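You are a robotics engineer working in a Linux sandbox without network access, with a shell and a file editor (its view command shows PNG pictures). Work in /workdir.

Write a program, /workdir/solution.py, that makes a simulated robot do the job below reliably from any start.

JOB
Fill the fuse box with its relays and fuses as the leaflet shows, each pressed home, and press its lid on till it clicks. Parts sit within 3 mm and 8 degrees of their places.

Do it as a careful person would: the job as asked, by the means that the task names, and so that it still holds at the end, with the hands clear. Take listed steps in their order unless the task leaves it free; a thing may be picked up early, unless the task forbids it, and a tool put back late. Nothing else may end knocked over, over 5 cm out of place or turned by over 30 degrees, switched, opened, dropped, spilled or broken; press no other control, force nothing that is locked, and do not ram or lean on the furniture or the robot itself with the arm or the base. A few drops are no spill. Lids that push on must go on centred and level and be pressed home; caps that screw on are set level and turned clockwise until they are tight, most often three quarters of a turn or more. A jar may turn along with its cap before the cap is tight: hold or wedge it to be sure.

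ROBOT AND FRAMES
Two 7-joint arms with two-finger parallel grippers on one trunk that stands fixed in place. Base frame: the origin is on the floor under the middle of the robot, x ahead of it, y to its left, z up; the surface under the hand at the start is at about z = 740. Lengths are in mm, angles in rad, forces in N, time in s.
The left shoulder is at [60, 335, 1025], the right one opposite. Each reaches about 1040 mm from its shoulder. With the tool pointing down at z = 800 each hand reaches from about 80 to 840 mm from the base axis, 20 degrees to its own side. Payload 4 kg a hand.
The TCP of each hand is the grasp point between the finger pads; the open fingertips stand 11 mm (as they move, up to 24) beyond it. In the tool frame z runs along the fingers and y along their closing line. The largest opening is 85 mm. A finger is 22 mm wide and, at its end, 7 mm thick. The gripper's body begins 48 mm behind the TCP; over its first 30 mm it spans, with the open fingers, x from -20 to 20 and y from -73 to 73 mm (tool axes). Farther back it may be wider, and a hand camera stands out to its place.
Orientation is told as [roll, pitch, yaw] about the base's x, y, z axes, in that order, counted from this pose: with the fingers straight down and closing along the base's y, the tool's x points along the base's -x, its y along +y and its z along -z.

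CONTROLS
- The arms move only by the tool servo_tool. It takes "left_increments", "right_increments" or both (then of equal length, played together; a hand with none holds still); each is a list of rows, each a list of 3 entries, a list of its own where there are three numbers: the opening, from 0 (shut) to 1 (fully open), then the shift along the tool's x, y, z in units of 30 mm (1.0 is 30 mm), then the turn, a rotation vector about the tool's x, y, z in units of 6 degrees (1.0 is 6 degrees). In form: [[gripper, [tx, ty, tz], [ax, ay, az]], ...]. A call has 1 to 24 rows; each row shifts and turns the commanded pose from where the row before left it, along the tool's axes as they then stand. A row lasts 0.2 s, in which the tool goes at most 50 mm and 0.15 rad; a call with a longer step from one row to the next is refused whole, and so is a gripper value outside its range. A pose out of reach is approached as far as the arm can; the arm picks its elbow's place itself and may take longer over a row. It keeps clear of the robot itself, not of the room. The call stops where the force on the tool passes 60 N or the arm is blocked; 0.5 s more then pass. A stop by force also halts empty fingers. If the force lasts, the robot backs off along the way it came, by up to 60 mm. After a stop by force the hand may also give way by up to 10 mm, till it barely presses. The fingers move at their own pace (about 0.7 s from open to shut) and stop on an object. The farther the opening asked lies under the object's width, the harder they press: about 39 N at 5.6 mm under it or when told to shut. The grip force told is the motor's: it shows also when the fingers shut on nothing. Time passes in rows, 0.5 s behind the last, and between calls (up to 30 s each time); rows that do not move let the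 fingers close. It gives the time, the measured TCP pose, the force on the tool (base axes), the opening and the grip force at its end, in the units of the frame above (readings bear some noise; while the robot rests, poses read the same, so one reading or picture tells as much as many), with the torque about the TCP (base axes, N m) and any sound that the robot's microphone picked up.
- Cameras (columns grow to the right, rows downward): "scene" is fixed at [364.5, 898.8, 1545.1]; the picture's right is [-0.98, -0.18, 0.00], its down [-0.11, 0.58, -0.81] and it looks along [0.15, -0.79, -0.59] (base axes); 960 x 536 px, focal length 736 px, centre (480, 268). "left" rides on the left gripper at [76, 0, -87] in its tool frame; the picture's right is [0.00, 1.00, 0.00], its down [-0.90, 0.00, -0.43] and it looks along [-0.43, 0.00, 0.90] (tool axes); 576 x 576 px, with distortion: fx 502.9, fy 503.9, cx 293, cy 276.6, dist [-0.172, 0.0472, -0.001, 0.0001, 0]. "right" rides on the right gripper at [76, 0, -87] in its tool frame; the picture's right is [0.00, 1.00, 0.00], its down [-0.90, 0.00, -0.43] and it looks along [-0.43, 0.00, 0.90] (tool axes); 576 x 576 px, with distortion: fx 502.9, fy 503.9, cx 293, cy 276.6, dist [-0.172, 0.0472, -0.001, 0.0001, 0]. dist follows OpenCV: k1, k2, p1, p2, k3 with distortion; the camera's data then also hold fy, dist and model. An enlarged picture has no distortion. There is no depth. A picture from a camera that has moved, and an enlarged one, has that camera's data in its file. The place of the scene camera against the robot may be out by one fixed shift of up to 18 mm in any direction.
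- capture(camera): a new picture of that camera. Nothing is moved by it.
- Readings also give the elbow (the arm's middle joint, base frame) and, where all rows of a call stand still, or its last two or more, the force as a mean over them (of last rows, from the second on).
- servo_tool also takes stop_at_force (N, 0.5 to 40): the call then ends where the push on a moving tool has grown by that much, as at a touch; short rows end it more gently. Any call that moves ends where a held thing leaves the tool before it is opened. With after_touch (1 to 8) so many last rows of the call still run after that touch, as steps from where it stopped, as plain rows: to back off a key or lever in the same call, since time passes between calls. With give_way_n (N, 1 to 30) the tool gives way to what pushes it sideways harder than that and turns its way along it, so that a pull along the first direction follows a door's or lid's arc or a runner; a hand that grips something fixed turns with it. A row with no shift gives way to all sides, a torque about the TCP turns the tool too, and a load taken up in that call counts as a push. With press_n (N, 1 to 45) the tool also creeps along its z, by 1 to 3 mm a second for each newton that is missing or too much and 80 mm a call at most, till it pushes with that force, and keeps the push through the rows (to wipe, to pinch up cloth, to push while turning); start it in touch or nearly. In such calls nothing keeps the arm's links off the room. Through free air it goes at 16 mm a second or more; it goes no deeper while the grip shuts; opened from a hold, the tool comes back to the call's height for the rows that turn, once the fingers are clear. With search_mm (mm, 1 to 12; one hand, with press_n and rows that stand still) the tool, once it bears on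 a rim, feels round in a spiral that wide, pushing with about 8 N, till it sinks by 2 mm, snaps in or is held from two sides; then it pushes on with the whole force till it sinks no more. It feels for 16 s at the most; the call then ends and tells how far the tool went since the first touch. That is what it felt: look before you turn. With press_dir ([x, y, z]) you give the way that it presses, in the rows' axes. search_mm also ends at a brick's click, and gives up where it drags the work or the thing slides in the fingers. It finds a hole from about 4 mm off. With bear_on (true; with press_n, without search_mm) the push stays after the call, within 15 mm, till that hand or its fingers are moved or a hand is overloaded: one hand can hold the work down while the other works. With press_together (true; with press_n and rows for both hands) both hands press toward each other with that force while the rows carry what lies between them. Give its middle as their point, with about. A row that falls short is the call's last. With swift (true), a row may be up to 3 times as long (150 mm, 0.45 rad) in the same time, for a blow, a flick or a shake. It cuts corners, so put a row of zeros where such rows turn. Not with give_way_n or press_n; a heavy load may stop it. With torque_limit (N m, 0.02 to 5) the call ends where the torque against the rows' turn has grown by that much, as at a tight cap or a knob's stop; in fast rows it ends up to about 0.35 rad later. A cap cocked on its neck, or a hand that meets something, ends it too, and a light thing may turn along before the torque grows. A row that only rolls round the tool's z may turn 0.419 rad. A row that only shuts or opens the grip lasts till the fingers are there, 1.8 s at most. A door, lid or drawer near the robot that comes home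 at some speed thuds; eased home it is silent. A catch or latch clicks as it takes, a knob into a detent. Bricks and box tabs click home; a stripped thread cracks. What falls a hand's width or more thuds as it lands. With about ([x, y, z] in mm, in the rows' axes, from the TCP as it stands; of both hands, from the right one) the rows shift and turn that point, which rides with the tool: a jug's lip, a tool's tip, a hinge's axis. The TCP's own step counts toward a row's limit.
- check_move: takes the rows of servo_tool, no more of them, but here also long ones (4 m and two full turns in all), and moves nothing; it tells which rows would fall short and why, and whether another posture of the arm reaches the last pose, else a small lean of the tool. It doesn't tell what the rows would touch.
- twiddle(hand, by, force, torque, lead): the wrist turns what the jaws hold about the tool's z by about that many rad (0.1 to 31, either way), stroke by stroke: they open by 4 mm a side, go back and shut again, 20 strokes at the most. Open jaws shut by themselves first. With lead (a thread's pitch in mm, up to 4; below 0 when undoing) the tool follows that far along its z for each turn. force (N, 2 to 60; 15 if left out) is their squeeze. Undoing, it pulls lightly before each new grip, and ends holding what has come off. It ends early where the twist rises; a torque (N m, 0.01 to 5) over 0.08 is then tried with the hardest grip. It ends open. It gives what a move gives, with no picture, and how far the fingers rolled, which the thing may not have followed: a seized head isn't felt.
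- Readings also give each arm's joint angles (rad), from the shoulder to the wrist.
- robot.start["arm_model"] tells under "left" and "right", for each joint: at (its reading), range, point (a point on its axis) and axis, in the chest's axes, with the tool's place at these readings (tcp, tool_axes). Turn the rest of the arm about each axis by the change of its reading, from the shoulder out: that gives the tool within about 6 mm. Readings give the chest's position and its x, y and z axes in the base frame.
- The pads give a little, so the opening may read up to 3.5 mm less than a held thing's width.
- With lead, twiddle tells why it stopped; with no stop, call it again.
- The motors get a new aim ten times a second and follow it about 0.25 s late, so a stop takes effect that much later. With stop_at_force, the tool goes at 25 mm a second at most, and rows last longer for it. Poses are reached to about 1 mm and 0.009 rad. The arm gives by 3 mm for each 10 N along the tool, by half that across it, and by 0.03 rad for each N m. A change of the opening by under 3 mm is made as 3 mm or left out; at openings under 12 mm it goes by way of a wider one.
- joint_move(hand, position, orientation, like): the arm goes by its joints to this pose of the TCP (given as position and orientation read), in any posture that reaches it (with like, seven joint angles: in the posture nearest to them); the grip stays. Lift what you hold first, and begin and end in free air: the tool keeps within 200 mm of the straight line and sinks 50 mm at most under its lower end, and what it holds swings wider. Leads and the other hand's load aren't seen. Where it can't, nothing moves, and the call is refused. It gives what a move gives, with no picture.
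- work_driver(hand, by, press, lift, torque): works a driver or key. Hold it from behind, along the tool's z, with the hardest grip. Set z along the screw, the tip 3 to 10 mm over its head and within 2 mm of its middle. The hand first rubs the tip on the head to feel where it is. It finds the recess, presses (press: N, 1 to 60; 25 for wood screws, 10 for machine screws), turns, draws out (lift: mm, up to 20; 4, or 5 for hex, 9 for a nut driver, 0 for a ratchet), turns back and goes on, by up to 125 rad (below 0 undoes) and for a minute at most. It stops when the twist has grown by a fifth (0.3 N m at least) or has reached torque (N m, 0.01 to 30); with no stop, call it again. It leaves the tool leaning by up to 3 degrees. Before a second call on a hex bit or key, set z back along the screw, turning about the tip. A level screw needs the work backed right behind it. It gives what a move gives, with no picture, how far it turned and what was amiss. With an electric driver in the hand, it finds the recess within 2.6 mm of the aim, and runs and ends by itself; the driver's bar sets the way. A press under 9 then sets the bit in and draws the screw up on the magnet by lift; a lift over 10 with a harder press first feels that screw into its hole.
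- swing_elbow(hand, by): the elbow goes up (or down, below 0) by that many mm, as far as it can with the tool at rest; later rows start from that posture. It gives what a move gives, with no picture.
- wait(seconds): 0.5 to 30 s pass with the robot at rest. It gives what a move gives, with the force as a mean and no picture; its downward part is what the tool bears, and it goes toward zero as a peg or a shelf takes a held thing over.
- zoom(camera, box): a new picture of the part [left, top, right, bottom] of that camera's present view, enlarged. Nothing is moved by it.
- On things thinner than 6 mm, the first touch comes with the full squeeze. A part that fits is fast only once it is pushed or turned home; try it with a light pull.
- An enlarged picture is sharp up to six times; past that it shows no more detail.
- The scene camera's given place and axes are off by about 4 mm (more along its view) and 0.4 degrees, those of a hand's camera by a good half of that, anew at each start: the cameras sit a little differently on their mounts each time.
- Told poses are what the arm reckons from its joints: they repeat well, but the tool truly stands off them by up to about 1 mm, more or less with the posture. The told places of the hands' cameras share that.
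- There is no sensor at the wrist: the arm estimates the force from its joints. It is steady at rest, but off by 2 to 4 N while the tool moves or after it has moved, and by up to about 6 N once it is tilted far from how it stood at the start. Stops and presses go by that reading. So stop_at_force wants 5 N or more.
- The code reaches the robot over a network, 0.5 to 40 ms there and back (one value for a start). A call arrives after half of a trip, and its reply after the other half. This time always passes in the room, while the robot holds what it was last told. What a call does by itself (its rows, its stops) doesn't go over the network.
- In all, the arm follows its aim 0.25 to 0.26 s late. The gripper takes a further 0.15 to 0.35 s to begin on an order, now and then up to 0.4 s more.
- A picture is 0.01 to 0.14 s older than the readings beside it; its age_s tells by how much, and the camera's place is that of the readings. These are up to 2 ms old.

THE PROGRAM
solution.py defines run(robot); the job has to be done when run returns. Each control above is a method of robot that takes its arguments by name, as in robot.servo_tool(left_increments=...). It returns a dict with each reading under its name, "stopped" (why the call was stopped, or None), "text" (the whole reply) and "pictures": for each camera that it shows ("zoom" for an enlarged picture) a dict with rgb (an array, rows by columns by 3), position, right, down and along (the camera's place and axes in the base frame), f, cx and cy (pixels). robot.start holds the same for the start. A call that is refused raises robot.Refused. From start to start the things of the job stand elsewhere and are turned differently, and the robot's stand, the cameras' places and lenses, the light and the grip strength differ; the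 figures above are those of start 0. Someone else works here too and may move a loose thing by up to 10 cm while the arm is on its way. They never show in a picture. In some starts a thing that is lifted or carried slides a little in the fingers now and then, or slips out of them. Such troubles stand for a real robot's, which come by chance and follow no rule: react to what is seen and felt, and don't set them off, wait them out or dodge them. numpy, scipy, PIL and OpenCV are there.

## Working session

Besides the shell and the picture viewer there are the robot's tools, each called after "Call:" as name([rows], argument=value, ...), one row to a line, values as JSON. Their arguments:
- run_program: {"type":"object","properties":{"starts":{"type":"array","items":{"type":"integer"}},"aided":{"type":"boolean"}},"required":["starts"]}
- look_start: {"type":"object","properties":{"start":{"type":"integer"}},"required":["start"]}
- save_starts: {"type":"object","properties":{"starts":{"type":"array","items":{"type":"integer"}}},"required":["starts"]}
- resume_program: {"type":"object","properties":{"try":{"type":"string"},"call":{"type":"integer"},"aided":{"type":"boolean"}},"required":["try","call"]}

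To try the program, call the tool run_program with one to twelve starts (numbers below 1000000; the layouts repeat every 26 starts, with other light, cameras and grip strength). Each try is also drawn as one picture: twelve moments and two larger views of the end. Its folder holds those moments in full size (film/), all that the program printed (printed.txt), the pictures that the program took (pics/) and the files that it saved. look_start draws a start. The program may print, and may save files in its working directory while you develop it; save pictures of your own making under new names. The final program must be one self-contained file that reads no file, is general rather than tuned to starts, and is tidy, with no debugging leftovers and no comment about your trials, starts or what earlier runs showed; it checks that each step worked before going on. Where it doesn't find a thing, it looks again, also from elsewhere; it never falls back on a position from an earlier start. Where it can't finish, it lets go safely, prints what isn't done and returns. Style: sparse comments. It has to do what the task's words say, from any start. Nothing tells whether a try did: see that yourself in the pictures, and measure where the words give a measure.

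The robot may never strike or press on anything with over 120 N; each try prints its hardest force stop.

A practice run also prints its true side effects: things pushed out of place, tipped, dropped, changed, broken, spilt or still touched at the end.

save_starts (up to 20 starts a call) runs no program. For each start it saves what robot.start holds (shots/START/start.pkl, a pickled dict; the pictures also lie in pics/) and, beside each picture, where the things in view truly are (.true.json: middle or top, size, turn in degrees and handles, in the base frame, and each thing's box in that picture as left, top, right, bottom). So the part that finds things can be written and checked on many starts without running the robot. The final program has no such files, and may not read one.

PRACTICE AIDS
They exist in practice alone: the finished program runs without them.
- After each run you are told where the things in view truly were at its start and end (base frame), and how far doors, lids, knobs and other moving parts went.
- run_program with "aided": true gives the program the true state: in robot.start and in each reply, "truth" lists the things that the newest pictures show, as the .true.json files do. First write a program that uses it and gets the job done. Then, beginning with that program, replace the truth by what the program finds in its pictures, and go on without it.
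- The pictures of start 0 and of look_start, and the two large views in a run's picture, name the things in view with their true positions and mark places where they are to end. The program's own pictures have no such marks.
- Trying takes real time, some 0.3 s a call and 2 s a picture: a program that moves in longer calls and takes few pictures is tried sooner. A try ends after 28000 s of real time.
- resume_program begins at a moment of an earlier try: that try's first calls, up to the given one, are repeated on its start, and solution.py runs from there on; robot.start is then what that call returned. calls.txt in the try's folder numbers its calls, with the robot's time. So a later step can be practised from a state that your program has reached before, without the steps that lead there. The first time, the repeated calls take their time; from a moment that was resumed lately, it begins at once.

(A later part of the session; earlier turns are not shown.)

```bash
cd /workdir; ls; wc -l src/*.py dev/dbg.py dev/main.py; cat dev/mk.sh; cat src/a_geometry.py src/b_arm.py
```

```text
dev
pics
runs
shots
solution.py
src
start0
tools_sheet.py
view
   149 src/a_geometry.py
   170 src/b_arm.py
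   108 src/c_view.py
   130 src/d_box.py
   309 src/e_parts.py
   237 src/f_scene.py
   236 src/g_plan.py
   558 src/h_job.py
    36 dev/dbg.py
    45 dev/main.py
  1978 total
cd /workdir; cat src/*.py dev/dbg.py dev/main.py > solution.py; python -c "import ast;ast.parse(open('solution.py').read())"; python -m pyflakes solution.py 2>/dev/null | head
"""Fills the fuse box with its relays and fuses and presses its lid on."""
import itertools
from dataclasses import dataclass, field
from functools import cache, cached_property, partial

import cv2
import numpy as np
from scipy import ndimage
from scipy.spatial.transform import Rotation

X, Y, Z = np.eye(3)


# ---------------------------------------------------------------- geometry

def unit(v):
    v = np.asarray(v, float)
    return v / np.maximum(np.linalg.norm(v, axis=-1, keepdims=True), 1e-12)


def turn(vector):
    return Rotation.from_rotvec(vector).as_matrix()


def spin(axis, degrees):
    return turn(np.multiply.outer(np.radians(degrees), axis))


def turn_of(R):
    return Rotation.from_matrix(R).as_rotvec()


def angle(a, b):
    return np.degrees(np.arccos(np.clip(np.sum(unit(a) * unit(b), -1), -1, 1)))


def swing(a, b):
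    """The least rotation that takes direction a to direction b."""
    return turn(unit(np.cross(a, b)) * np.radians(angle(a, b))[..., None])


def frame(z, x):
    z = unit(z)
    y = unit(np.cross(z, x))
    return np.stack([np.cross(y, z), y, z], -1)


@dataclass(eq=False)
class Pose:
    """One pose, or many along the first axis."""
    p: np.ndarray
    R: np.ndarray = field(default_factory=lambda: np.eye(3))

    def __post_init__(self):
        many = np.broadcast_shapes(np.shape(self.p)[:-1], np.shape(self.R)[:-2])
        self.p, self.R = np.zeros((*many, 3)) + self.p, np.zeros((*many, 3, 3)) + self.R

    def __call__(self, points):
        return np.asarray(points, float) @ self.R.T + self.p

    def __matmul__(self, other):
        return Pose(np.einsum("...ij,...j", self.R, other.p) + self.p, self.R @ other.R)

    def __add__(self, shift):
        return Pose(self.p + shift, self.R)

    def __getitem__(self, which):
        return Pose(self.p[which], self.R[which])

    def inverse(self):
        return Pose(-np.einsum("...ji,...j", self.R, self.p), np.swapaxes(self.R, -1, -2))

    def back(self, distance):
        return self + self.R[..., 2] * -distance

    def nudged(self, step):
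        return Pose(self.p + step[:3], turn(step[3:]) @ self.R)

    def turned(self, R, centre):
        return Pose(centre, R) @ (self + -centre)


def stack(poses):
    return Pose([pose.p for pose in poses], [pose.R for pose in poses])


def degrees_between(R, other):
    return np.degrees(np.arccos(np.clip((np.sum(R * other, (-1, -2)) - 1) / 2, -1, 1)))


DOWN = np.diag([-1.0, 1.0, -1.0])
CORNERS = np.array(list(itertools.product((-1.0, 1.0), repeat=3)))


@dataclass
class Block:
    pose: Pose
    half: np.ndarray

    def corners(self):
        return self.pose(CORNERS * self.half)

    def at(self, pose):
        return Block(pose @ self.pose, self.half)

    def grown(self, margin):
        return Block(self.pose, self.half + margin)

    def distance(self, points):
        over = np.abs((points - self.pose.p) @ self.pose.R) - self.half
        return np.linalg.norm(np.maximum(over, 0), axis=-1) + np.minimum(over.max(-1), 0)

    def hit(self, origin, rays):
        """How far along each ray the block begins; infinite where the ray misses it."""
        start, enter, leave = (origin - self.pose.p) @ self.pose.R, -np.inf, np.inf
        for k in range(3):
            slope = rays @ self.pose.R[:, k] + 1e-12
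            a, b = (-self.half[k] - start[k]) / slope, (self.half[k] - start[k]) / slope
            enter, leave = np.maximum(enter, np.minimum(a, b)), np.minimum(leave, np.maximum(a, b))
        return np.where((enter < leave) & (leave > 0), enter, np.inf)


def block(x, y, z):
    limits = np.array([x, y, z], float)
    return Block(Pose(limits.mean(1)), np.abs(limits[:, 1] - limits[:, 0]) / 2)


def hidden(origin, points, blocks, slack=0.5):
    far = np.linalg.norm(points - origin, axis=-1)
    rays = (points - origin) / far[..., None]
    return np.any([b.hit(origin, rays) < far - slack for b in blocks] + [far < 0], 0)


def in_batches(function, poses, size=400):
    return np.concatenate([function(poses[k:k + size]) for k in range(0, len(poses.p), size)])


def gap(first, second, poses):
    """At least how far apart two sets of upright blocks are, with the second set at each of these poses."""
    if len(poses.p) > 400:
        return in_batches(partial(gap, first, second), poses)
    own = np.swapaxes(poses.R, 1, 2)
    axes = np.concatenate([0 * own + np.eye(3), own, np.cross(np.eye(3)[:, None], own[:, None]).reshape(-1, 9, 3)], 1)
    axes = unit(axes + 1e-7)
    (middle, radius), (other, reach) = (
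        [(along @ np.array([b.pose.p for b in blocks]).T + shift).astype(np.float32),
         (np.abs(along) @ np.array([b.half for b in blocks]).T).astype(np.float32)]
        for blocks, along, shift in ((first, axes, 0), (second, axes @ poses.R, axes @ poses.p[..., None])))
    return (np.abs(middle[..., None] - other[:, :, None]) - radius[..., None] - reach[:, :, None]).max(1).min((1, 2))


# ---------------------------------------------------------------- arms

UPPER_ARM, FOREARM, HAND = 420.8, 314.3, 309.4
CAMERA = Pose([76, 0, -87], frame([-0.43, 0, 0.903], Y))


class Trouble(Exception):
    """A step did not work."""


class Stuck(Trouble):
    """The fingers cannot get at a part."""


def tip_reach(opening):
    return np.sqrt(57.15 ** 2 - (opening / 2 - 5.5) ** 2) - 33.15


def fingers(opening):
    """Pad, backing, knuckle and link of each finger, in the tool frame."""
    tip, gap = tip_reach(opening), opening / 2
    shapes = [(11, gap, gap + 7.5, tip - 37.5, tip), (7.5, gap + 7.5, gap + 14.5, tip - 40, tip - 6),
              (15, gap, gap + 34, tip - 60, tip - 41), (18, max(gap - 14, 0), 73, -80, tip - 50)]
    return [block((-x, x), (side * y0, side * y1), (z0, z1)) for x, y0, y1, z0, z1 in shapes for side in (-1, 1)]


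HAND_BODY = [block((-20, 20), (-43, 43), (-100, -48)), block((-46, 46), (-46, 46), (-310, -100)),
             block((20, 100), (-21, 21), (-118, -82)), block((-56, -20), (-22, 22), (-122, -82)),
             block((35, 83), (-48, 48), (-172, -134))]


class Arm:
    def __init__(self, rig, name):
        self.rig, self.name = rig, name
        self.side = 1 if name == "left" else -1
        self.shoulder = np.array([60.0, 335.0 * self.side, 1025.0])
        self.aim = self.pose
        self.opening, self.strayed, self.emptied = 85.0, False, False
        self.mount_error, self.cast = np.zeros(6), np.ones(3, np.float32)

    def read(self, what):
        return self.rig.state[f"{self.name}_{what}"]

    @property
    def pose(self):
        return Pose(self.read("position"), Rotation.from_euler("xyz", self.read("orientation")).as_matrix() @ DOWN)

    @property
    def width(self):
        return self.read("width")

    def hand(self):
        return fingers(self.width) + HAND_BODY

    def posture(self, p, R):
        """Shoulder to wrist distance, wrist bend and wrist roll at these poses."""
        z = R[..., 2]
        line = p - HAND * z - self.shoulder
        span, along = np.linalg.norm(line, axis=-1), unit(line)
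        foot = np.minimum((UPPER_ARM ** 2 - FOREARM ** 2 + span ** 2) / (2 * span), UPPER_ARM - 1)
        out = unit(np.cross(np.cross(along, [0, 0.6 * self.side, 1]), along))
        forearm = line - along * foot[..., None] - out * np.sqrt(UPPER_ARM ** 2 - foot ** 2)[..., None]
        hinge = unit(np.cross(forearm, z))
        roll = np.arctan2(-np.sum(hinge * R[..., 0], -1), -np.sum(hinge * R[..., 1], -1))
        return span, angle(forearm, z), roll

    def strain(self, p, R):
        """0 for an easy pose, 1 and more for one out of reach."""
        span, bend, roll = self.posture(p, R)
        return np.clip(np.max([(span - 690) / 36, (330 - span) / 60, (bend - 98) / 14, (30 - bend) / 18,
                               (np.abs(roll) - 2.5) / 0.45], 0), 0, None)

    def within_reach(self, pose):
        wrist = pose.back(HAND).p - self.shoulder
        return pose + unit(wrist * [1, 1, 0]) * min(712 - np.linalg.norm(wrist), 0)

    def crooked(self):
        """Whether the arm has wandered into another posture than its usual one."""
        pose, joints = self.pose, self.read("joint angles")
        return self.strayed or joints[5] < -0.6 or abs(self.side * joints[6] - self.posture(pose.p, pose.R)[2]) > 1.9

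    def route(self, goals, step=45):
        """Poses from here through the goals, rolling the way round that the wrist allows."""
        poses, wrist = [self.pose], self.side * self.read("joint angles")[6]
        for goal in goals:
            start = poses[-1]
            lean = turn_of(swing(start.R[:, 2], goal.R[:, 2]))
            roll = turn_of((turn(lean) @ start.R).T @ goal.R)[2]

            def between(count):
                t = np.arange(1, count + 1) / count
                return Pose(start.p + np.outer(t, goal.p - start.p), turn(np.outer(t, lean)) @ start.R @ turn(np.outer(t * roll, Z)))

            wrist = np.unwrap(np.r_[wrist, self.posture(between(30).p, between(30).R)[2]])[-1]
            if abs(wrist) > np.pi + 0.1:
                roll, wrist = roll - 2 * np.pi * np.sign(wrist), wrist - 2 * np.pi * np.sign(wrist)
            count = int(max(np.linalg.norm(goal.p - start.p) / step, np.hypot(np.linalg.norm(lean), roll) / 0.14)) + 1
            poses += list(between(count))
        return poses[1:]

    def play(self, poses, **options):
        """Runs the hand through poses from where it was last aimed; tells whether it got to the end."""
        steps = [a.inverse() @ b for a, b in zip([self.aim] + poses, poses)]
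        rows = [[float(self.opening / 85), (s.p / 30).tolist(), (turn_of(s.R) / np.radians(6)).tolist()] for s in steps]
        self.aim = poses[-1]
        for first in range(0, len(rows), 24):
            state = self.rig.call("servo_tool", **{f"{self.name}_increments": rows[first:first + 24]}, **options)
            short = any("out of reach" in key for key in state)
            self.strayed |= short
            self.emptied |= "left the tool" in str(state["stopped"])
            if state["stopped"] or short:
                self.aim = self.pose
                return False
        return True

    def move(self, *goals, step=45, **options):
        self.aim = self.pose
        return self.play(self.route(goals, step) + [goals[-1]] * (1 + (step > 20)), **options)

    def push(self, distance, force):
        """Pushes straight down till the force is reached, then takes the push off again."""
        way = unit(0.3 * self.pose.R[:, 2] - Z)  # the arm gives more along the tool than across it
        if self.move(self.pose + way * distance, step=2, stop_at_force=force):
            self.play([self.pose])

    def feel_in(self, force):
        """Feels about under a downward push; tells whether the held thing has found a way in."""
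        self.play([self.aim] * 2, press_n=force, search_mm=4, press_dir=(self.aim.R.T @ -Z).tolist())
        return "sank" in str(self.rig.state["stopped"])

    def swing_to(self, pose):
        """Goes by the joints, into the usual posture."""
        _, bend, roll = self.posture(pose.p, pose.R)
        self.strayed = False
        try:
            self.rig.call("joint_move", hand=self.name, position=pose.p.tolist(),
                          orientation=Rotation.from_matrix(pose.R @ DOWN).as_euler("xyz").tolist(),
                          like=[-0.3, 0.65, -1.0, 1.45, 0.5, float(np.radians(bend)), float(self.side * roll)])
        except self.rig.robot.Refused as refusal:
            DEBUG("   refused", refusal)

    def grip(self, opening):
        self.opening = opening
        self.play([self.aim])

    def look(self, point=None, radius=None):
        """A picture from this hand's camera, enlarged about a point if one is given."""
        box = [0, 0, 576, 576]
        if point is not None:
            v = (self.pose @ CAMERA).inverse()(point)
            xy = v[:2] / v[2]
            half = np.clip(503 * radius / v[2], 48, 288)
            centre = np.clip([293, 277] + 503 * xy * (1 - 0.16 * xy @ xy), half, 576 - half)
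            box = [*(centre - half), *(centre + half)]
        reply = self.rig.robot.zoom(camera=self.name, box=[float(b) for b in box])
        return View(reply["pictures"]["zoom"], self)


class Rig:
    def __init__(self, robot):
        self.robot, self.state = robot, robot.start
        self.left, self.right = Arm(self, "left"), Arm(self, "right")
        self.heard = False

    def call(self, control, **arguments):
        self.state = getattr(self.robot, control)(**arguments)
        self.heard |= any(sound in str(self.state.get("heard")) for sound in ("snap", "click"))
        return self.state
```

```bash
cd /workdir; cat src/h_job.py
```

```text
# ---------------------------------------------------------------- the job

CRUISE = BOX_TOP + 85
TIME_LIMIT = 5000
# How well it is known how the part sits in the fingers.
SURE, UNSURE, ROUGH = range(3)
# Survey views: place in the kit's frame, azimuth, incline and distance.
SURVEY = {"right": [(0, 0, 0, 18.5, 190), (-90, -100, 0, 20, 350), (70, -80, 0, 28, 350), (30, -250, 0, 15, 340),
                    (0, 0, -90, 18.5, 190), (60, -140, 180, 3, 350), (60, 90, 180, 3, 340), (40, 70, 90, 25, 330),
                    (-90, 100, 90, 28, 340), (0, 0, 90, 30, 200)],
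          "left": [(-110, 240, 0, 22, 350), (70, 250, 0, 30, 350), (0, 30, -30, 42, 270), (70, 290, 180, 5, 330),
                   (-70, 210, 180, 18, 330), (60, 230, -80, 25, 330), (-100, 220, -80, 25, 330), (0, 30, -90, 30, 290),
                   (0, 30, -60, 30, 240)]}


def between_pads(tool, guess, slack):
    """A cost for poses of a held part that the pads would not allow."""
    closing = tool.R[:, 1]

    def penalty(p, R):
        misses = np.array([np.degrees(np.arccos(np.abs(closing @ R)[:, :2].max(1).clip(0, 1))) / 1.5,
                           (p - tool.p) @ closing / slack, np.linalg.norm(p - guess.p, axis=1) / 3])
        return 0.01 * np.sum(misses ** 2 / (1 + np.abs(misses)), 0)
    return penalty


class Job:
    def __init__(self, robot):
        self.rig = Rig(robot)
        self.arms = (self.rig.left, self.rig.right)
        self.scene = None
        self.holder = self.load = self.hold = None
        self.doubt = SURE

    def other(self, arm):
        return self.arms[arm is self.arms[0]]

    # ---- moving

    def shapes(self, arm):
        shapes = fingers(max(arm.width, arm.opening)) + HAND_BODY
        if arm is self.holder:
            corners = np.vstack([b.corners() for b in self.load.blocks(self.hold.tool.inverse())])
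            shapes.append(block(*np.c_[corners.min(0), corners.max(0)]))
        return shapes

    def room(self, arm, tools):
        other, shapes = self.other(arm), self.shapes(arm)
        room = gap(self.shapes(other), shapes, other.pose.inverse() @ tools)
        return np.minimum(room, self.scene.room(tools, shapes, 0, self.load)) if self.scene else room

    def travel(self, arm, goal):
        """Takes the hand to a pose by the first of several ways that is clear."""
        def raised(pose):
            return arm.within_reach(pose + Z * max(CRUISE - pose.p[2], 0))

        def flaw(way):
            poses = stack([start] + arm.route(way + [goal], 12))
            room, strain = self.room(arm, poses), arm.strain(poses.p, poses.R)
            return max(min(room[0], room[-1], 14) - 1 - room.min(), 0) + 3 * max(strain.max() - max(strain[0], 1), 0)

        for attempt in range(3):
            if attempt == 2 or arm.crooked():
                self.change_posture(arm, goal)
            start, aside = arm.pose, [420, 200 * arm.side, 960]
            ways = [[], [start.back(40), goal.back(40)]] if np.linalg.norm(goal.p - start.p) < 150 else []
            ways += [[raised(start), raised(goal)]] + [[raised(start.back(60)), Pose(aside, R), raised(goal.back(60))]
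                                                       for R in (goal.R, self.parking(arm).R)]
            arrived = arm.move(*ways[np.argmin([flaw(way) for way in ways])], goal)
            blocked = self.rig.state["stopped"]
            if not arrived: DEBUG("   travel stopped", arm.name, blocked, goal.p, arm.pose.p, np.array(arm.posture(goal.p, goal.R)), arm.read("joint angles"))
            self.check_load()
            if arrived or not blocked and np.linalg.norm(gap_between(arm.pose, goal) / np.repeat([6, 0.04], 3)) < 1:
                return
            if blocked:
                arm.move(arm.within_reach(arm.pose.back(25) + Z * 25))
        raise Trouble(f"the {arm.name} hand does not get there")

    def change_posture(self, arm, goal):
        def high(pose):
            return arm.within_reach(Pose([np.clip(pose.p[0], 400, 520), pose.p[1], 970], pose.R))

        DEBUG("   change posture", arm.name, arm.read("joint angles"), np.array(arm.posture(arm.pose.p, arm.pose.R)))
        arm.move(arm.pose.back(40) + Z * 20, high(arm.pose))
        arm.swing_to(high(goal))
        DEBUG("     now", arm.read("joint angles"), np.array(arm.posture(arm.pose.p, arm.pose.R)))
        self.check_load()

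    @staticmethod
    def parking(arm):
        return Pose([380, 400 * arm.side, 930], spin(Z, -90 * arm.side) @ DOWN)

    def park(self, arm):
        if np.linalg.norm(arm.pose.p - self.parking(arm).p) > 20:
            self.travel(arm, self.parking(arm))

    def check_load(self):
        """Follows the held part, and tells when it has shifted in the fingers or gone from them."""
        if not self.holder:
            return
        arm, part = self.holder, self.load
        part.pose = arm.pose @ self.hold.tool.inverse()
        if arm.width < 1 or arm.emptied:
            self.holder = self.load = None
            part.lost = True
            raise Trouble(f"the {part} has slipped out of the fingers")
        if self.doubt < ROUGH and not self.grips(arm, self.hold):
            self.doubt = ROUGH
            raise Trouble(f"the {part} has turned in the fingers")

    @staticmethod
    def grips(arm, hold):
        return -3.6 < arm.width - hold.width < 1.5

    # ---- looking

    def look_from(self, arm, place, azimuth, incline, distance, rolls=(0, 45, -45, 90, -90, 180)):
        poses = stack([view_pose(place, azimuth, incline, distance, roll) for roll in rolls])
        cost = effort(arm, poses) + np.abs(rolls) / 400 + NEVER * (self.room(arm, poses) < 20)
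        if cost.min() >= NEVER:
            return []
        arm.opening = 85
        try:
            self.travel(arm, poses[cost.argmin()])
        except Trouble:
            return []
        return [arm.look()]

    def find_box(self):
        arm = self.rig.right
        self.park(self.rig.left)
        for place in (None, (620, -150), (620, 50), (620, -350), (480, -150)):
            for view in self.look_from(arm, np.r_[place, BOX_TOP], 0, 18, 360) if place else [arm.look()]:
                below = view.on_level(view.centre * [1, 0.8], BOX_TOP) if place else [620, -150, BOX_TOP]
                likeness, box = match_box(view, Pose(below), 200, range(-12, 13, 3))
                DEBUG("box", likeness, box.p)
                if likeness > 0.4:
                    return box
        raise Trouble("the fuse box is not in sight")

    def tour(self, kit):
        views = []
        for arm in self.arms[::-1]:
            self.park(self.other(arm))
            for k, (x, y, *way) in enumerate(SURVEY[arm.name]):
                rolled = {"rolls": (90, -90, -135)} if arm is self.rig.left and k == 8 else {}
                views += self.look_from(arm, kit([x, y, -14]), *way, **rolled)
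        return views

    def survey(self):
        kit = self.find_box()
        views = self.tour(kit)
        self.scene = Scene(calibrate(views, kit))
        self.scene.explore(views)

    def search(self, part):
        """Looks for a part about the place where it was last, then everywhere."""
        scene, place = self.scene, np.r_[part.pose.p[:2], BOX_TOP - 30] if part.pose else None
        part.pose, part.lead, part.lost = None, 0, False
        if place is not None:
            arm = min(self.arms, key=lambda arm: np.linalg.norm(place - arm.shoulder))
            self.park(self.other(arm))
            home = np.degrees(np.arctan2(*(place - arm.shoulder)[1::-1]))
            views = [view for way in ((home, 35, 330), (home + 70, 28, 330), (home + 180, 8, 330), (home - 70, 28, 330), (home, 12, 280))
                     for view in self.look_from(arm, place, *way)]
            x, y, _ = scene.kit.inverse()(place)
            scene.find(views, part, (max(x - 135, -350), x + 135), (y - 135, y + 135))
        if not part.pose:
            scene.find(self.tour(scene.kit), part)
        DEBUG("  search", part, part.pose and part.pose.p, part.match)
        if not part.pose:
            raise Trouble(f"the {part} is not in sight")

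    def close_looks(self, arm, part, final, way):
        """Two enlarged pictures of the part from different sides, ending near the pose that the hand is to take."""
        centre, arm.opening = part.pose.p, 85
        orbits = [(0, 0)] + list(itertools.product(range(0, 360, 45), (22, 42)))
        poses = stack([(final + way * rise).turned(spin(final.R @ spin(Z, azimuth) @ X, degrees), centre)
                       for rise in (40, 65, 100) for azimuth, degrees in orbits])
        eyes = (poses @ CAMERA).p
        screens = [shape for shape, _ in self.scene.scenery(part)] + self.scene.others(part) + self.held_by(arm)
        screens = [shape for shape in screens if shape.distance(centre) < 90]
        points = part.pose(part.kind.skin[::9])
        cost = (effort(arm, poses) + 3 * crowding(self.room(arm, poses) / 5) + np.linalg.norm(poses.p - final.p, axis=1) / 250
                + degrees_between(poses.R, final.R) / 100 + (angle(eyes - centre, Z) / 70) ** 4
                + [3 * hidden(eye, points, screens, 1.5).mean() for eye in eyes])
        rays = eyes - centre
        pairs = cost[:, None] + 1.3 * cost + 3 * (1 - angle(rays[:, None], rays) / 45).clip(0)
        if pairs.min() >= NEVER:
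            raise Trouble(f"there is no close view of the {part}")
        views = []
        for k in np.unravel_index(pairs.argmin(), pairs.shape):
            self.travel(arm, poses[k])
            views.append(arm.look(centre, part.kind.radius * 1.3 + part.kind.pin_length + 8))
        return views

    def held_by(self, looker):
        return [shape.at(self.holder.pose) for shape in self.holder.hand()] if self.holder not in (None, looker) else []

    def study(self, arm, part, final):
        """Measures a lying part from close by."""
        scene, guess, enough = self.scene, part.pose, np.clip(part.match - 0.05, 0.33, 0.52)
        readings = scene.read(self.close_looks(arm, part, final, way_out(final)), part)
        penalty = partial(scene.unrest, part.kind)
        pose, match, lead = scene.refine(readings, part, guess, penalty, drops=(0, 3))
        SHOW("study", readings, part, guess, pose, match, lead)
        if match < 0.55 and part is not scene.lid:
            x, y, _ = scene.kit.inverse()(guess.p)
            part.pose, part.lead = None, 0
            scene.locate(readings, [part], (x - 30, x + 30), (y - 30, y + 30))
            if part.pose:
                pose, match, lead = max((pose, match, lead), scene.refine(readings, part, part.pose, penalty), key=lambda r: r[1])
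                SHOW("restudy", readings, part, guess, pose, match, lead)
        if match < enough:
            part.pose, part.lost = guess, True
            raise Trouble(f"the {part} is no longer where it was")
        part.pose, part.match, part.lead = pose, match, lead

    def study_load(self, final):
        """The free hand measures the part that the other one holds."""
        part, looker = self.load, self.other(self.holder)
        views = self.close_looks(looker, part, final, -final.R[:, 2])
        self.check_load()
        readings = self.scene.read(views, part, self.held_by(looker))
        pose, match, lead = self.scene.refine(readings, part, part.pose, between_pads(self.holder.pose, part.pose, 1.2), 1.5)
        SHOW("held", readings, part, part.pose, pose, match, lead)
        if match < 0.35:
            self.doubt = ROUGH
            raise Trouble(f"the {part} does not sit in the fingers as it should")
        part.pose, part.lead = pose, lead
        self.hold = settled(part.kind, pose.inverse() @ self.holder.pose)

    # ---- handling

    def pick_up(self, part, tries):
        planner = Planner(self.scene, self.arms, part)
        shunned = partial(self.shunned, tries)
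        pick = planner.pick(shunned)
        for _ in range(3):
            if not pick.arm:
                break
            arm, planned = pick.arm, part.pose @ pick.hold.tool
            self.park(self.other(arm))
            self.study(arm, part, planned)
            pick = planner.pick(lambda hand, tools: shunned(hand, tools) + (hand is not arm)
                                + degrees_between(tools.R, planned.R) / 200)
            if pick.arm is arm and degrees_between((part.pose @ pick.hold.tool).R, planned.R) < 50:
                break
        if not pick.arm:
            raise Stuck(f"there is no room to take the {part}")
        arm, final = pick.arm, part.pose @ pick.hold.tool
        DEBUG("  pick", arm.name, round(pick.cost, 1), "rough" * pick.rough, "w", pick.hold.width, "bite", pick.hold.bite.round(1), "spare", pick.spare, "tilt", angle(final.R[:, 2], -Z).round())
        tries.append((arm, final))
        self.park(self.other(arm))
        self.grasp(arm, part, final, way_out(final), pick.hold, pick.spare, pick.rough)
        self.doubt = ROUGH if pick.rough else SURE
        if not arm.move(arm.pose + 18 * way_out(final), step=4, stop_at_force=25):
            self.check_load()
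            self.release(way_out(final))
            raise Trouble(f"the {part} does not come free")
        arm.move(arm.within_reach(arm.pose + Z * 35))
        self.check_load()

    @staticmethod
    def shunned(tries, arm, tools):
        """A cost for holds like those that have failed."""
        return sum(1.5 * (hand is arm) * np.exp(-(degrees_between(tools.R, pose.R) / 20) ** 2 - np.sum((tools.p - pose.p) ** 2, 1) / 16)
                   for hand, pose in tries)

    def grasp(self, arm, part, final, way, hold, spare, rough=False):
        """Closes a hand on the part; where it does not grip, the hand draws back."""
        arm.opening = hold.opening(spare)
        self.travel(arm, final + 32 * way)
        arm.grip(arm.opening)
        depth = np.clip(np.max((part.pose(part.kind.skin) - final.p) @ way) + tip_reach(arm.opening) + 3, 8, 28)
        arm.move(final + depth * way, step=6)
        before = arm.pose.p - final.p - depth * way
        arm.move(final, step=4, stop_at_force=8)
        reached, force, stopped = arm.pose, arm.read("ft_force"), self.rig.state["stopped"]
        if np.linalg.norm(reached.p - final.p) < 1.5 + 0.2 * hold.bite:
            arm.grip(0)
            DEBUG("   grasp", "off", before @ final.R, (reached.p - final.p) @ final.R, (arm.pose.p - final.p) @ final.R, "F", force, arm.read("ft_force"), "width", arm.width, "of", hold.width, bool(stopped))
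            if arm.width > 1 if rough else self.grips(arm, hold):
                tool = part.pose.inverse() @ reached
                self.holder, self.load, arm.emptied = arm, part, False
                self.hold = Hold(tool, hold.width, hold.bite) if rough else settled(part.kind, tool)
                return
            arm.grip(hold.opening(spare))
        DEBUG("   grasp failed", "off", before @ final.R, (reached.p - final.p) @ final.R, "F", force, bool(stopped))
        arm.move(arm.within_reach(final + 35 * way), step=12)
        raise Trouble(f"the fingers did not close on the {part}")

    def release(self, way, spare=3.5):
        arm, self.holder, self.load = self.holder, None, None
        arm.grip(max(arm.width + 2 * spare + 1, 12.5))
        arm.move(arm.pose + 15 * way, arm.within_reach(arm.pose + 45 * way), step=15)

    def meeting(self, taker, take):
        """Where the part is to be for both hands to get at it."""
        giver, a, b = self.holder, self.hold.tool.R[:, 2], take.R[:, 2]
        upright = frame(-Z, -giver.side * Y) @ frame(a + b, a - b).T
        x, z, yaw, pitch, lean = np.array(list(itertools.product((410, 460), (835, 870, 910), range(-40, 41, 20), (-15, 0, 15, 30),
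                                                                 (-15, 0, 15))), float).T
        poses = Pose(np.c_[x, 0 * x, z], spin(Z, yaw) @ spin(Y, -pitch) @ spin(X, lean) @ upright)
        cost = (x + z) / 200 + (yaw / 60) ** 2 + (pitch / 40) ** 2 + (lean / 40) ** 2
        for arm, tools in ((giver, poses @ self.hold.tool), (taker, poses @ take), (taker, poses @ take.back(50))):
            cost += 2 * effort(arm, tools) + crowding(self.scene.room(tools, fingers(60) + HAND_BODY, 0, self.load) / 10)
        if cost.min() >= NEVER:
            self.doubt = ROUGH
            raise Trouble("the hands cannot meet")
        return poses[cost.argmin()]

    def present(self, take):
        """Shows the part to the free hand, which comes at it from the side given."""
        holder, looker = self.holder, self.other(self.holder)
        goal = self.meeting(looker, take) @ self.hold.tool
        far, askew = np.linalg.norm(goal.p - holder.pose.p), degrees_between(goal.R, holder.pose.R)
        if far > 5 or askew > 3:
            if np.linalg.norm(looker.pose.p - goal.p) < 150:
                looker.move(looker.pose.back(60))
            if far > 100 or askew > 45:
                self.park(looker)
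            self.travel(holder, goal)
        self.study_load(self.load.pose @ take)

    def hand_over(self, planner):
        giver, taker, part = self.holder, self.other(self.holder), self.load

        def awkward(tool):
            final = part.pose @ tool
            return min(effort(taker, final), 1.5) + degrees_between(final.R, taker.pose.R) / 200

        take = planner.next_hold(giver, self.hold)[1]
        for _ in range(3):
            self.present(take.tool)
            cost, take = planner.next_hold(giver, self.hold, awkward)
            if cost > planner.DETOUR:
                return
            final = part.pose @ take.tool
            if effort(taker, final) < 1.3 and degrees_between(final.R, taker.pose.R) < 70:
                break
        else:
            self.doubt = ROUGH
            raise Trouble(f"the other hand cannot get at the {part}")
        DEBUG("  hand over to", taker.name, round(cost, 1), "w", take.width, "bite", take.bite.round(1), "giver bite", self.hold.bite.round(1))
        given = self.hold
        spare = next(s for s in (6, 4.5, 3.5) if s == 3.5 or gap(given.hand(0), take.hand(s), (given.tool.inverse() @ take.tool)[None]) > 1.5)
        self.doubt += 1
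        self.grasp(taker, part, final, -final.R[:, 2], take, spare)
        self.doubt = SURE
        giver.grip(given.opening(3.5))
        giver.move(giver.pose.back(15), giver.pose.back(60), step=15)
        self.check_load()

    def put_down(self):
        """Lays the part on a free spot of the table that both hands reach."""
        arm, part, scene = self.holder, self.load, self.scene
        self.park(self.other(arm))
        self.check_load()
        up = part.pose.R[:, np.abs(part.pose.R[2]).argmax()]
        level = swing(up * np.sign(up[2]), Z)
        level = np.eye(3) if self.doubt == ROUGH or angle(level @ arm.pose.R[:, 2], -Z) > 40 else level
        level = swing(arm.pose.R[:, 2], -Z) if angle(level @ arm.pose.R[:, 2], -Z) > 51 else level
        x, y, yaw = np.array(list(itertools.product(range(340, 461, 20), range(-160, 161, 20), range(0, 360, 30))), float).T
        R = spin(Z, yaw) @ level @ part.pose.R
        lowest = min((part.kind.skin @ R[0, 2]).min(), min((b.corners() @ R[0, 2]).min() for b in
                                                           (f.at(self.hold.tool) for f in fingers(arm.width))))
        poses = Pose(np.c_[x, y, 0 * x + scene.kit.p[2] + TABLE_LEVEL - lowest], R)
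        apart = np.min([shape.distance(poses.p) for shape in scene.others(part) + [BOARD.at(scene.kit)]], 0)
        tools = poses @ self.hold.tool
        cost = (effort(arm, tools) + (75 - apart).clip(0) / 10 + np.hypot(x - 420, y - 40) / 300
                + 0.5 * R[:, 1, 2] + degrees_between(tools.R, arm.pose.R) / 400)
        goal = tools[cost.argmin()]
        DEBUG("  put down", goal.p, apart[cost.argmin()].round())
        self.travel(arm, goal + Z * 25)
        arm.move(goal, step=3, stop_at_force=6)
        self.check_load()
        self.release(Z, 6)
        part.lead, part.match = 0, 1

    def measure_box(self, arm):
        scene = self.scene
        screens = [shape.grown(1) for part in scene.parts + [scene.lid] if part.pose for shape in part.blocks()]
        view = arm.look()
        box, share = fit_edges([view], MARK_EDGES, scene.box, [1.2, 1.2, 0.8, 0.002, 0.002, 0.008], (2, 1.4, 0.9), screens)
        DEBUG("   box", (scene.kit.inverse() @ box).p, turn_of(scene.kit.R.T @ box.R) * 1e3, round(share, 2))
        if share > 0.12:
            scene.box = box

    def measure_lid(self, arm):
        """The hand's own camera finds the label of the lid that it holds."""
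        lid = self.scene.lid
        pose, share = fit_edges([arm.look()], LID_EDGES, lid.pose, [3, 3, 0.7, 0.01, 0.01, 0.02], (6, 3, 1.5, 1))
        DEBUG("   lid in hand", (lid.pose.inverse() @ pose).p, turn_of(lid.pose.R.T @ pose.R) * 1e3, round(share, 2))
        if share > 0.2:
            lid.pose = pose
            self.hold = Hold(pose.inverse() @ arm.pose, self.hold.width, self.hold.bite)

    def measure_load(self, arm):
        """The hand's own camera checks on the part that it holds."""
        part = self.load
        readings = self.scene.read([arm.look(part.pose.p, part.kind.radius * 1.3 + part.kind.pin_length + 8)], part)
        pose, match, lead = self.scene.refine(readings, part, part.pose, between_pads(arm.pose, part.pose, 0.6), 1.5, np.eye(3)[None])
        SHOW("own", readings, part, part.pose, pose, match, lead) if match else 0
        if match > 0.42:
            self.hold = Hold(pose.inverse() @ arm.pose, self.hold.width, self.hold.bite)

    def insert(self, planner):
        arm, part, scene = self.holder, self.load, self.scene
        way, depth = planner.best_seat(arm, self.hold), part.kind.pin_length + part.kind.sunk
        self.park(self.other(arm))
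        self.travel(arm, scene.seats(part)[way] @ self.hold.tool + Z * HOVER)
        if part is scene.lid:
            self.measure_lid(arm)
        else:
            self.measure_box(arm)
            self.measure_load(arm)
        seat = scene.seats(part)[way]
        home = seat @ self.hold.tool
        arm.move(home + Z * (depth + 14), step=8)
        arm.move(home + Z * (depth + 4), step=4)
        self.rig.heard = False
        DEBUG("   over", (arm.pose.p - home.p) @ home.R, turn_of(arm.pose.R @ home.R.T) * 1e3, "tilt", angle(home.R[:, 2], -Z).round(), "bite", self.hold.bite.round(1), "grip", arm.read("grip_force"))
        arm.move(home, step=1.5, stop_at_force=8)
        touch, rim = arm.pose, home.p[2] + (part.kind.pin_length or depth)
        DEBUG("   touch", round(arm.pose.p[2] - home.p[2], 1), "of", depth, arm.read("ft_force"), self.rig.heard)
        self.check_load()
        if touch.p[2] > rim - 3 and not self.rig.heard:
            found = arm.feel_in(16)
            DEBUG("   search", round(arm.pose.p[2] - home.p[2], 1), arm.read("ft_force"), (arm.pose.p - home.p) * [1, 1, 0] @ home.R, str(self.rig.state["stopped"])[29:70], self.rig.heard, self.rig.state["time"])
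            if not found and not self.rig.heard and arm.pose.p[2] < rim - 2.5:
                arm.move(Pose(np.r_[touch.p[:2], arm.pose.p[2]], touch.R), step=2)
        entered = arm.pose.p[2] < rim - 2.5
        if entered and not self.rig.heard:
            arm.push(arm.pose.p[2] - home.p[2] + 16, 30)
            DEBUG("   push", round(arm.pose.p[2] - home.p[2], 1), (arm.pose.p - home.p) * [1, 1, 0] @ home.R, arm.read("ft_force"), self.rig.heard)
        if entered or self.rig.heard:
            self.release(Z, 2.5)
            part.pose, part.seated = seat, self.rig.heard and part is not scene.lid
            return part.seated or self.press(part)
        arm.move(arm.within_reach(arm.pose + Z * HOVER), step=8)
        self.doubt, part.lead = self.doubt + 1, 0
        self.check_load()
        raise Trouble(f"the {part} did not go in")

    def press(self, part):
        """Presses a part that stands in its place home with the shut fingertips."""
        head = part.pose(Z * max(b.corners()[:, 2].max() for b in part.kind.blocks))
        tools = Pose(head, spin(Z, range(0, 360, 90)) @ part.pose.R @ DOWN).back(tip_reach(0))
        costs = [effort(arm, tools) + degrees_between(tools.R, arm.pose.R) / 300 + np.linalg.norm(arm.pose.p - head) / 300
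                 for arm in self.arms]
        which, yaw = np.unravel_index(np.argmin(costs), np.shape(costs))
        arm, home = self.arms[which], tools[yaw]
        self.park(self.other(arm))
        arm.opening = 0
        self.travel(arm, home + Z * 35)
        arm.grip(0)
        arm.move(home + Z * 14, step=6)
        arm.move(home + Z * -3, step=1.5, stop_at_force=7)
        DEBUG("   press from", round(arm.pose.p[2] - home.p[2], 1), arm.name, bool(self.rig.state["stopped"]), self.rig.heard)
        if arm.pose.p[2] - home.p[2] < part.kind.pin_length + part.kind.sunk - 1:
            arm.push(arm.pose.p[2] - home.p[2] + 18, 38)
        DEBUG("   pressed", round(arm.pose.p[2] - home.p[2], 1), arm.read("ft_force"), (arm.pose.p - home.p)[:2], self.rig.heard)
        arm.move(home + Z * 45, step=15)
        part.seated, part.lead = self.rig.heard, 0
        if not part.seated:
            part.pose += 4 * Z
            raise Trouble(f"the {part} does not click")

    def advance(self, part, tries):
        """Takes the next step with a part."""
        if not self.holder:
            if part.lost or not part.pose:
                self.search(part)
            return self.pick_up(part, tries)
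        self.check_load()
        if self.doubt >= ROUGH:
            return self.put_down()
        planner = Planner(self.scene, self.arms, part)
        onward, take = planner.next_hold(self.holder, self.hold)
        if self.doubt and onward < NEVER:
            self.present(take.tool)
            onward = planner.next_hold(self.holder, self.hold)[0]
        costs = [planner.DETOUR, planner.seating_cost(self.holder, self.hold[None])[0], onward]
        DEBUG("  costs", np.round(costs, 1), "doubt", self.doubt)
        (self.put_down, partial(self.insert, planner), partial(self.hand_over, planner))[np.argmin(costs)]()

    def let_go(self):
        """Leaves the hands empty."""
        for _ in range(3):
            try:
                return self.holder and self.put_down()
            except Trouble:
                self.doubt = ROUGH

    def clear_way(self, part):
        """Takes the nearest loose part that can be taken away from beside this one."""
        loose = [other for other in self.scene.parts if other.pose and other is not part and not other.seated]
        for other in sorted(loose, key=lambda other: np.linalg.norm(other.pose.p - part.pose.p)):
            if np.linalg.norm(other.pose.p - part.pose.p) < 70 and Planner(self.scene, self.arms, other).pick().arm:
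                DEBUG("  clearing", other)
                self.pick_up(other, [])
                return self.put_down()
        raise Stuck(f"there is no room to take the {part}")

    def install(self, part):
        tries, setbacks, hemmed_in = [], 0, False
        for _ in range(30):
            if part.seated or setbacks > 7 or self.rig.state["time"] > TIME_LIMIT:
                break
            try:
                if self.load not in (None, part):
                    self.put_down()
                elif hemmed_in:
                    hemmed_in = False
                    self.clear_way(part)
                else:
                    self.advance(part, tries)
            except Trouble as trouble:
                DEBUG("  TROUBLE", trouble, self.rig.state["time"])
                setbacks, hemmed_in = setbacks + 1, isinstance(trouble, Stuck)
        self.let_go()

    def fill(self):
        """Goes through the leaflet's steps in their order, the easiest part of each step first."""
        for kind, _ in itertools.product((CUBE, SLIM, LARGE, SMALL), range(2)):
            todo = [part for part in self.scene.parts if part.kind is kind and not part.seated]
            while todo and not self.holder:
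                costs = []
                for part in todo:
                    costs.append(Planner(self.scene, self.arms, part).pick().cost if part.pose else 50)
                    if costs[-1] < 4.5:
                        break
                part = todo.pop(np.argmin(costs))
                DEBUG(part, part.pose and part.pose.p, "t", self.rig.state["time"])
                self.install(part)

    def work(self):
        self.survey()
        self.fill()
        if all(part.seated for part in self.scene.parts):
            DEBUG("lid", "t", self.rig.state["time"])
            self.install(self.scene.lid)
        for arm in self.arms:
            self.park(arm)


def run(robot):
    job = Job(robot)
    try:
        job.work()
    except Trouble as trouble:
        print(f"Stopped: {trouble}.")
    undone = [str(part) for part in job.scene.parts + [job.scene.lid] if not part.seated] if job.scene else ["everything"]
    if undone:
        print("Not done:", ", ".join(undone))
```

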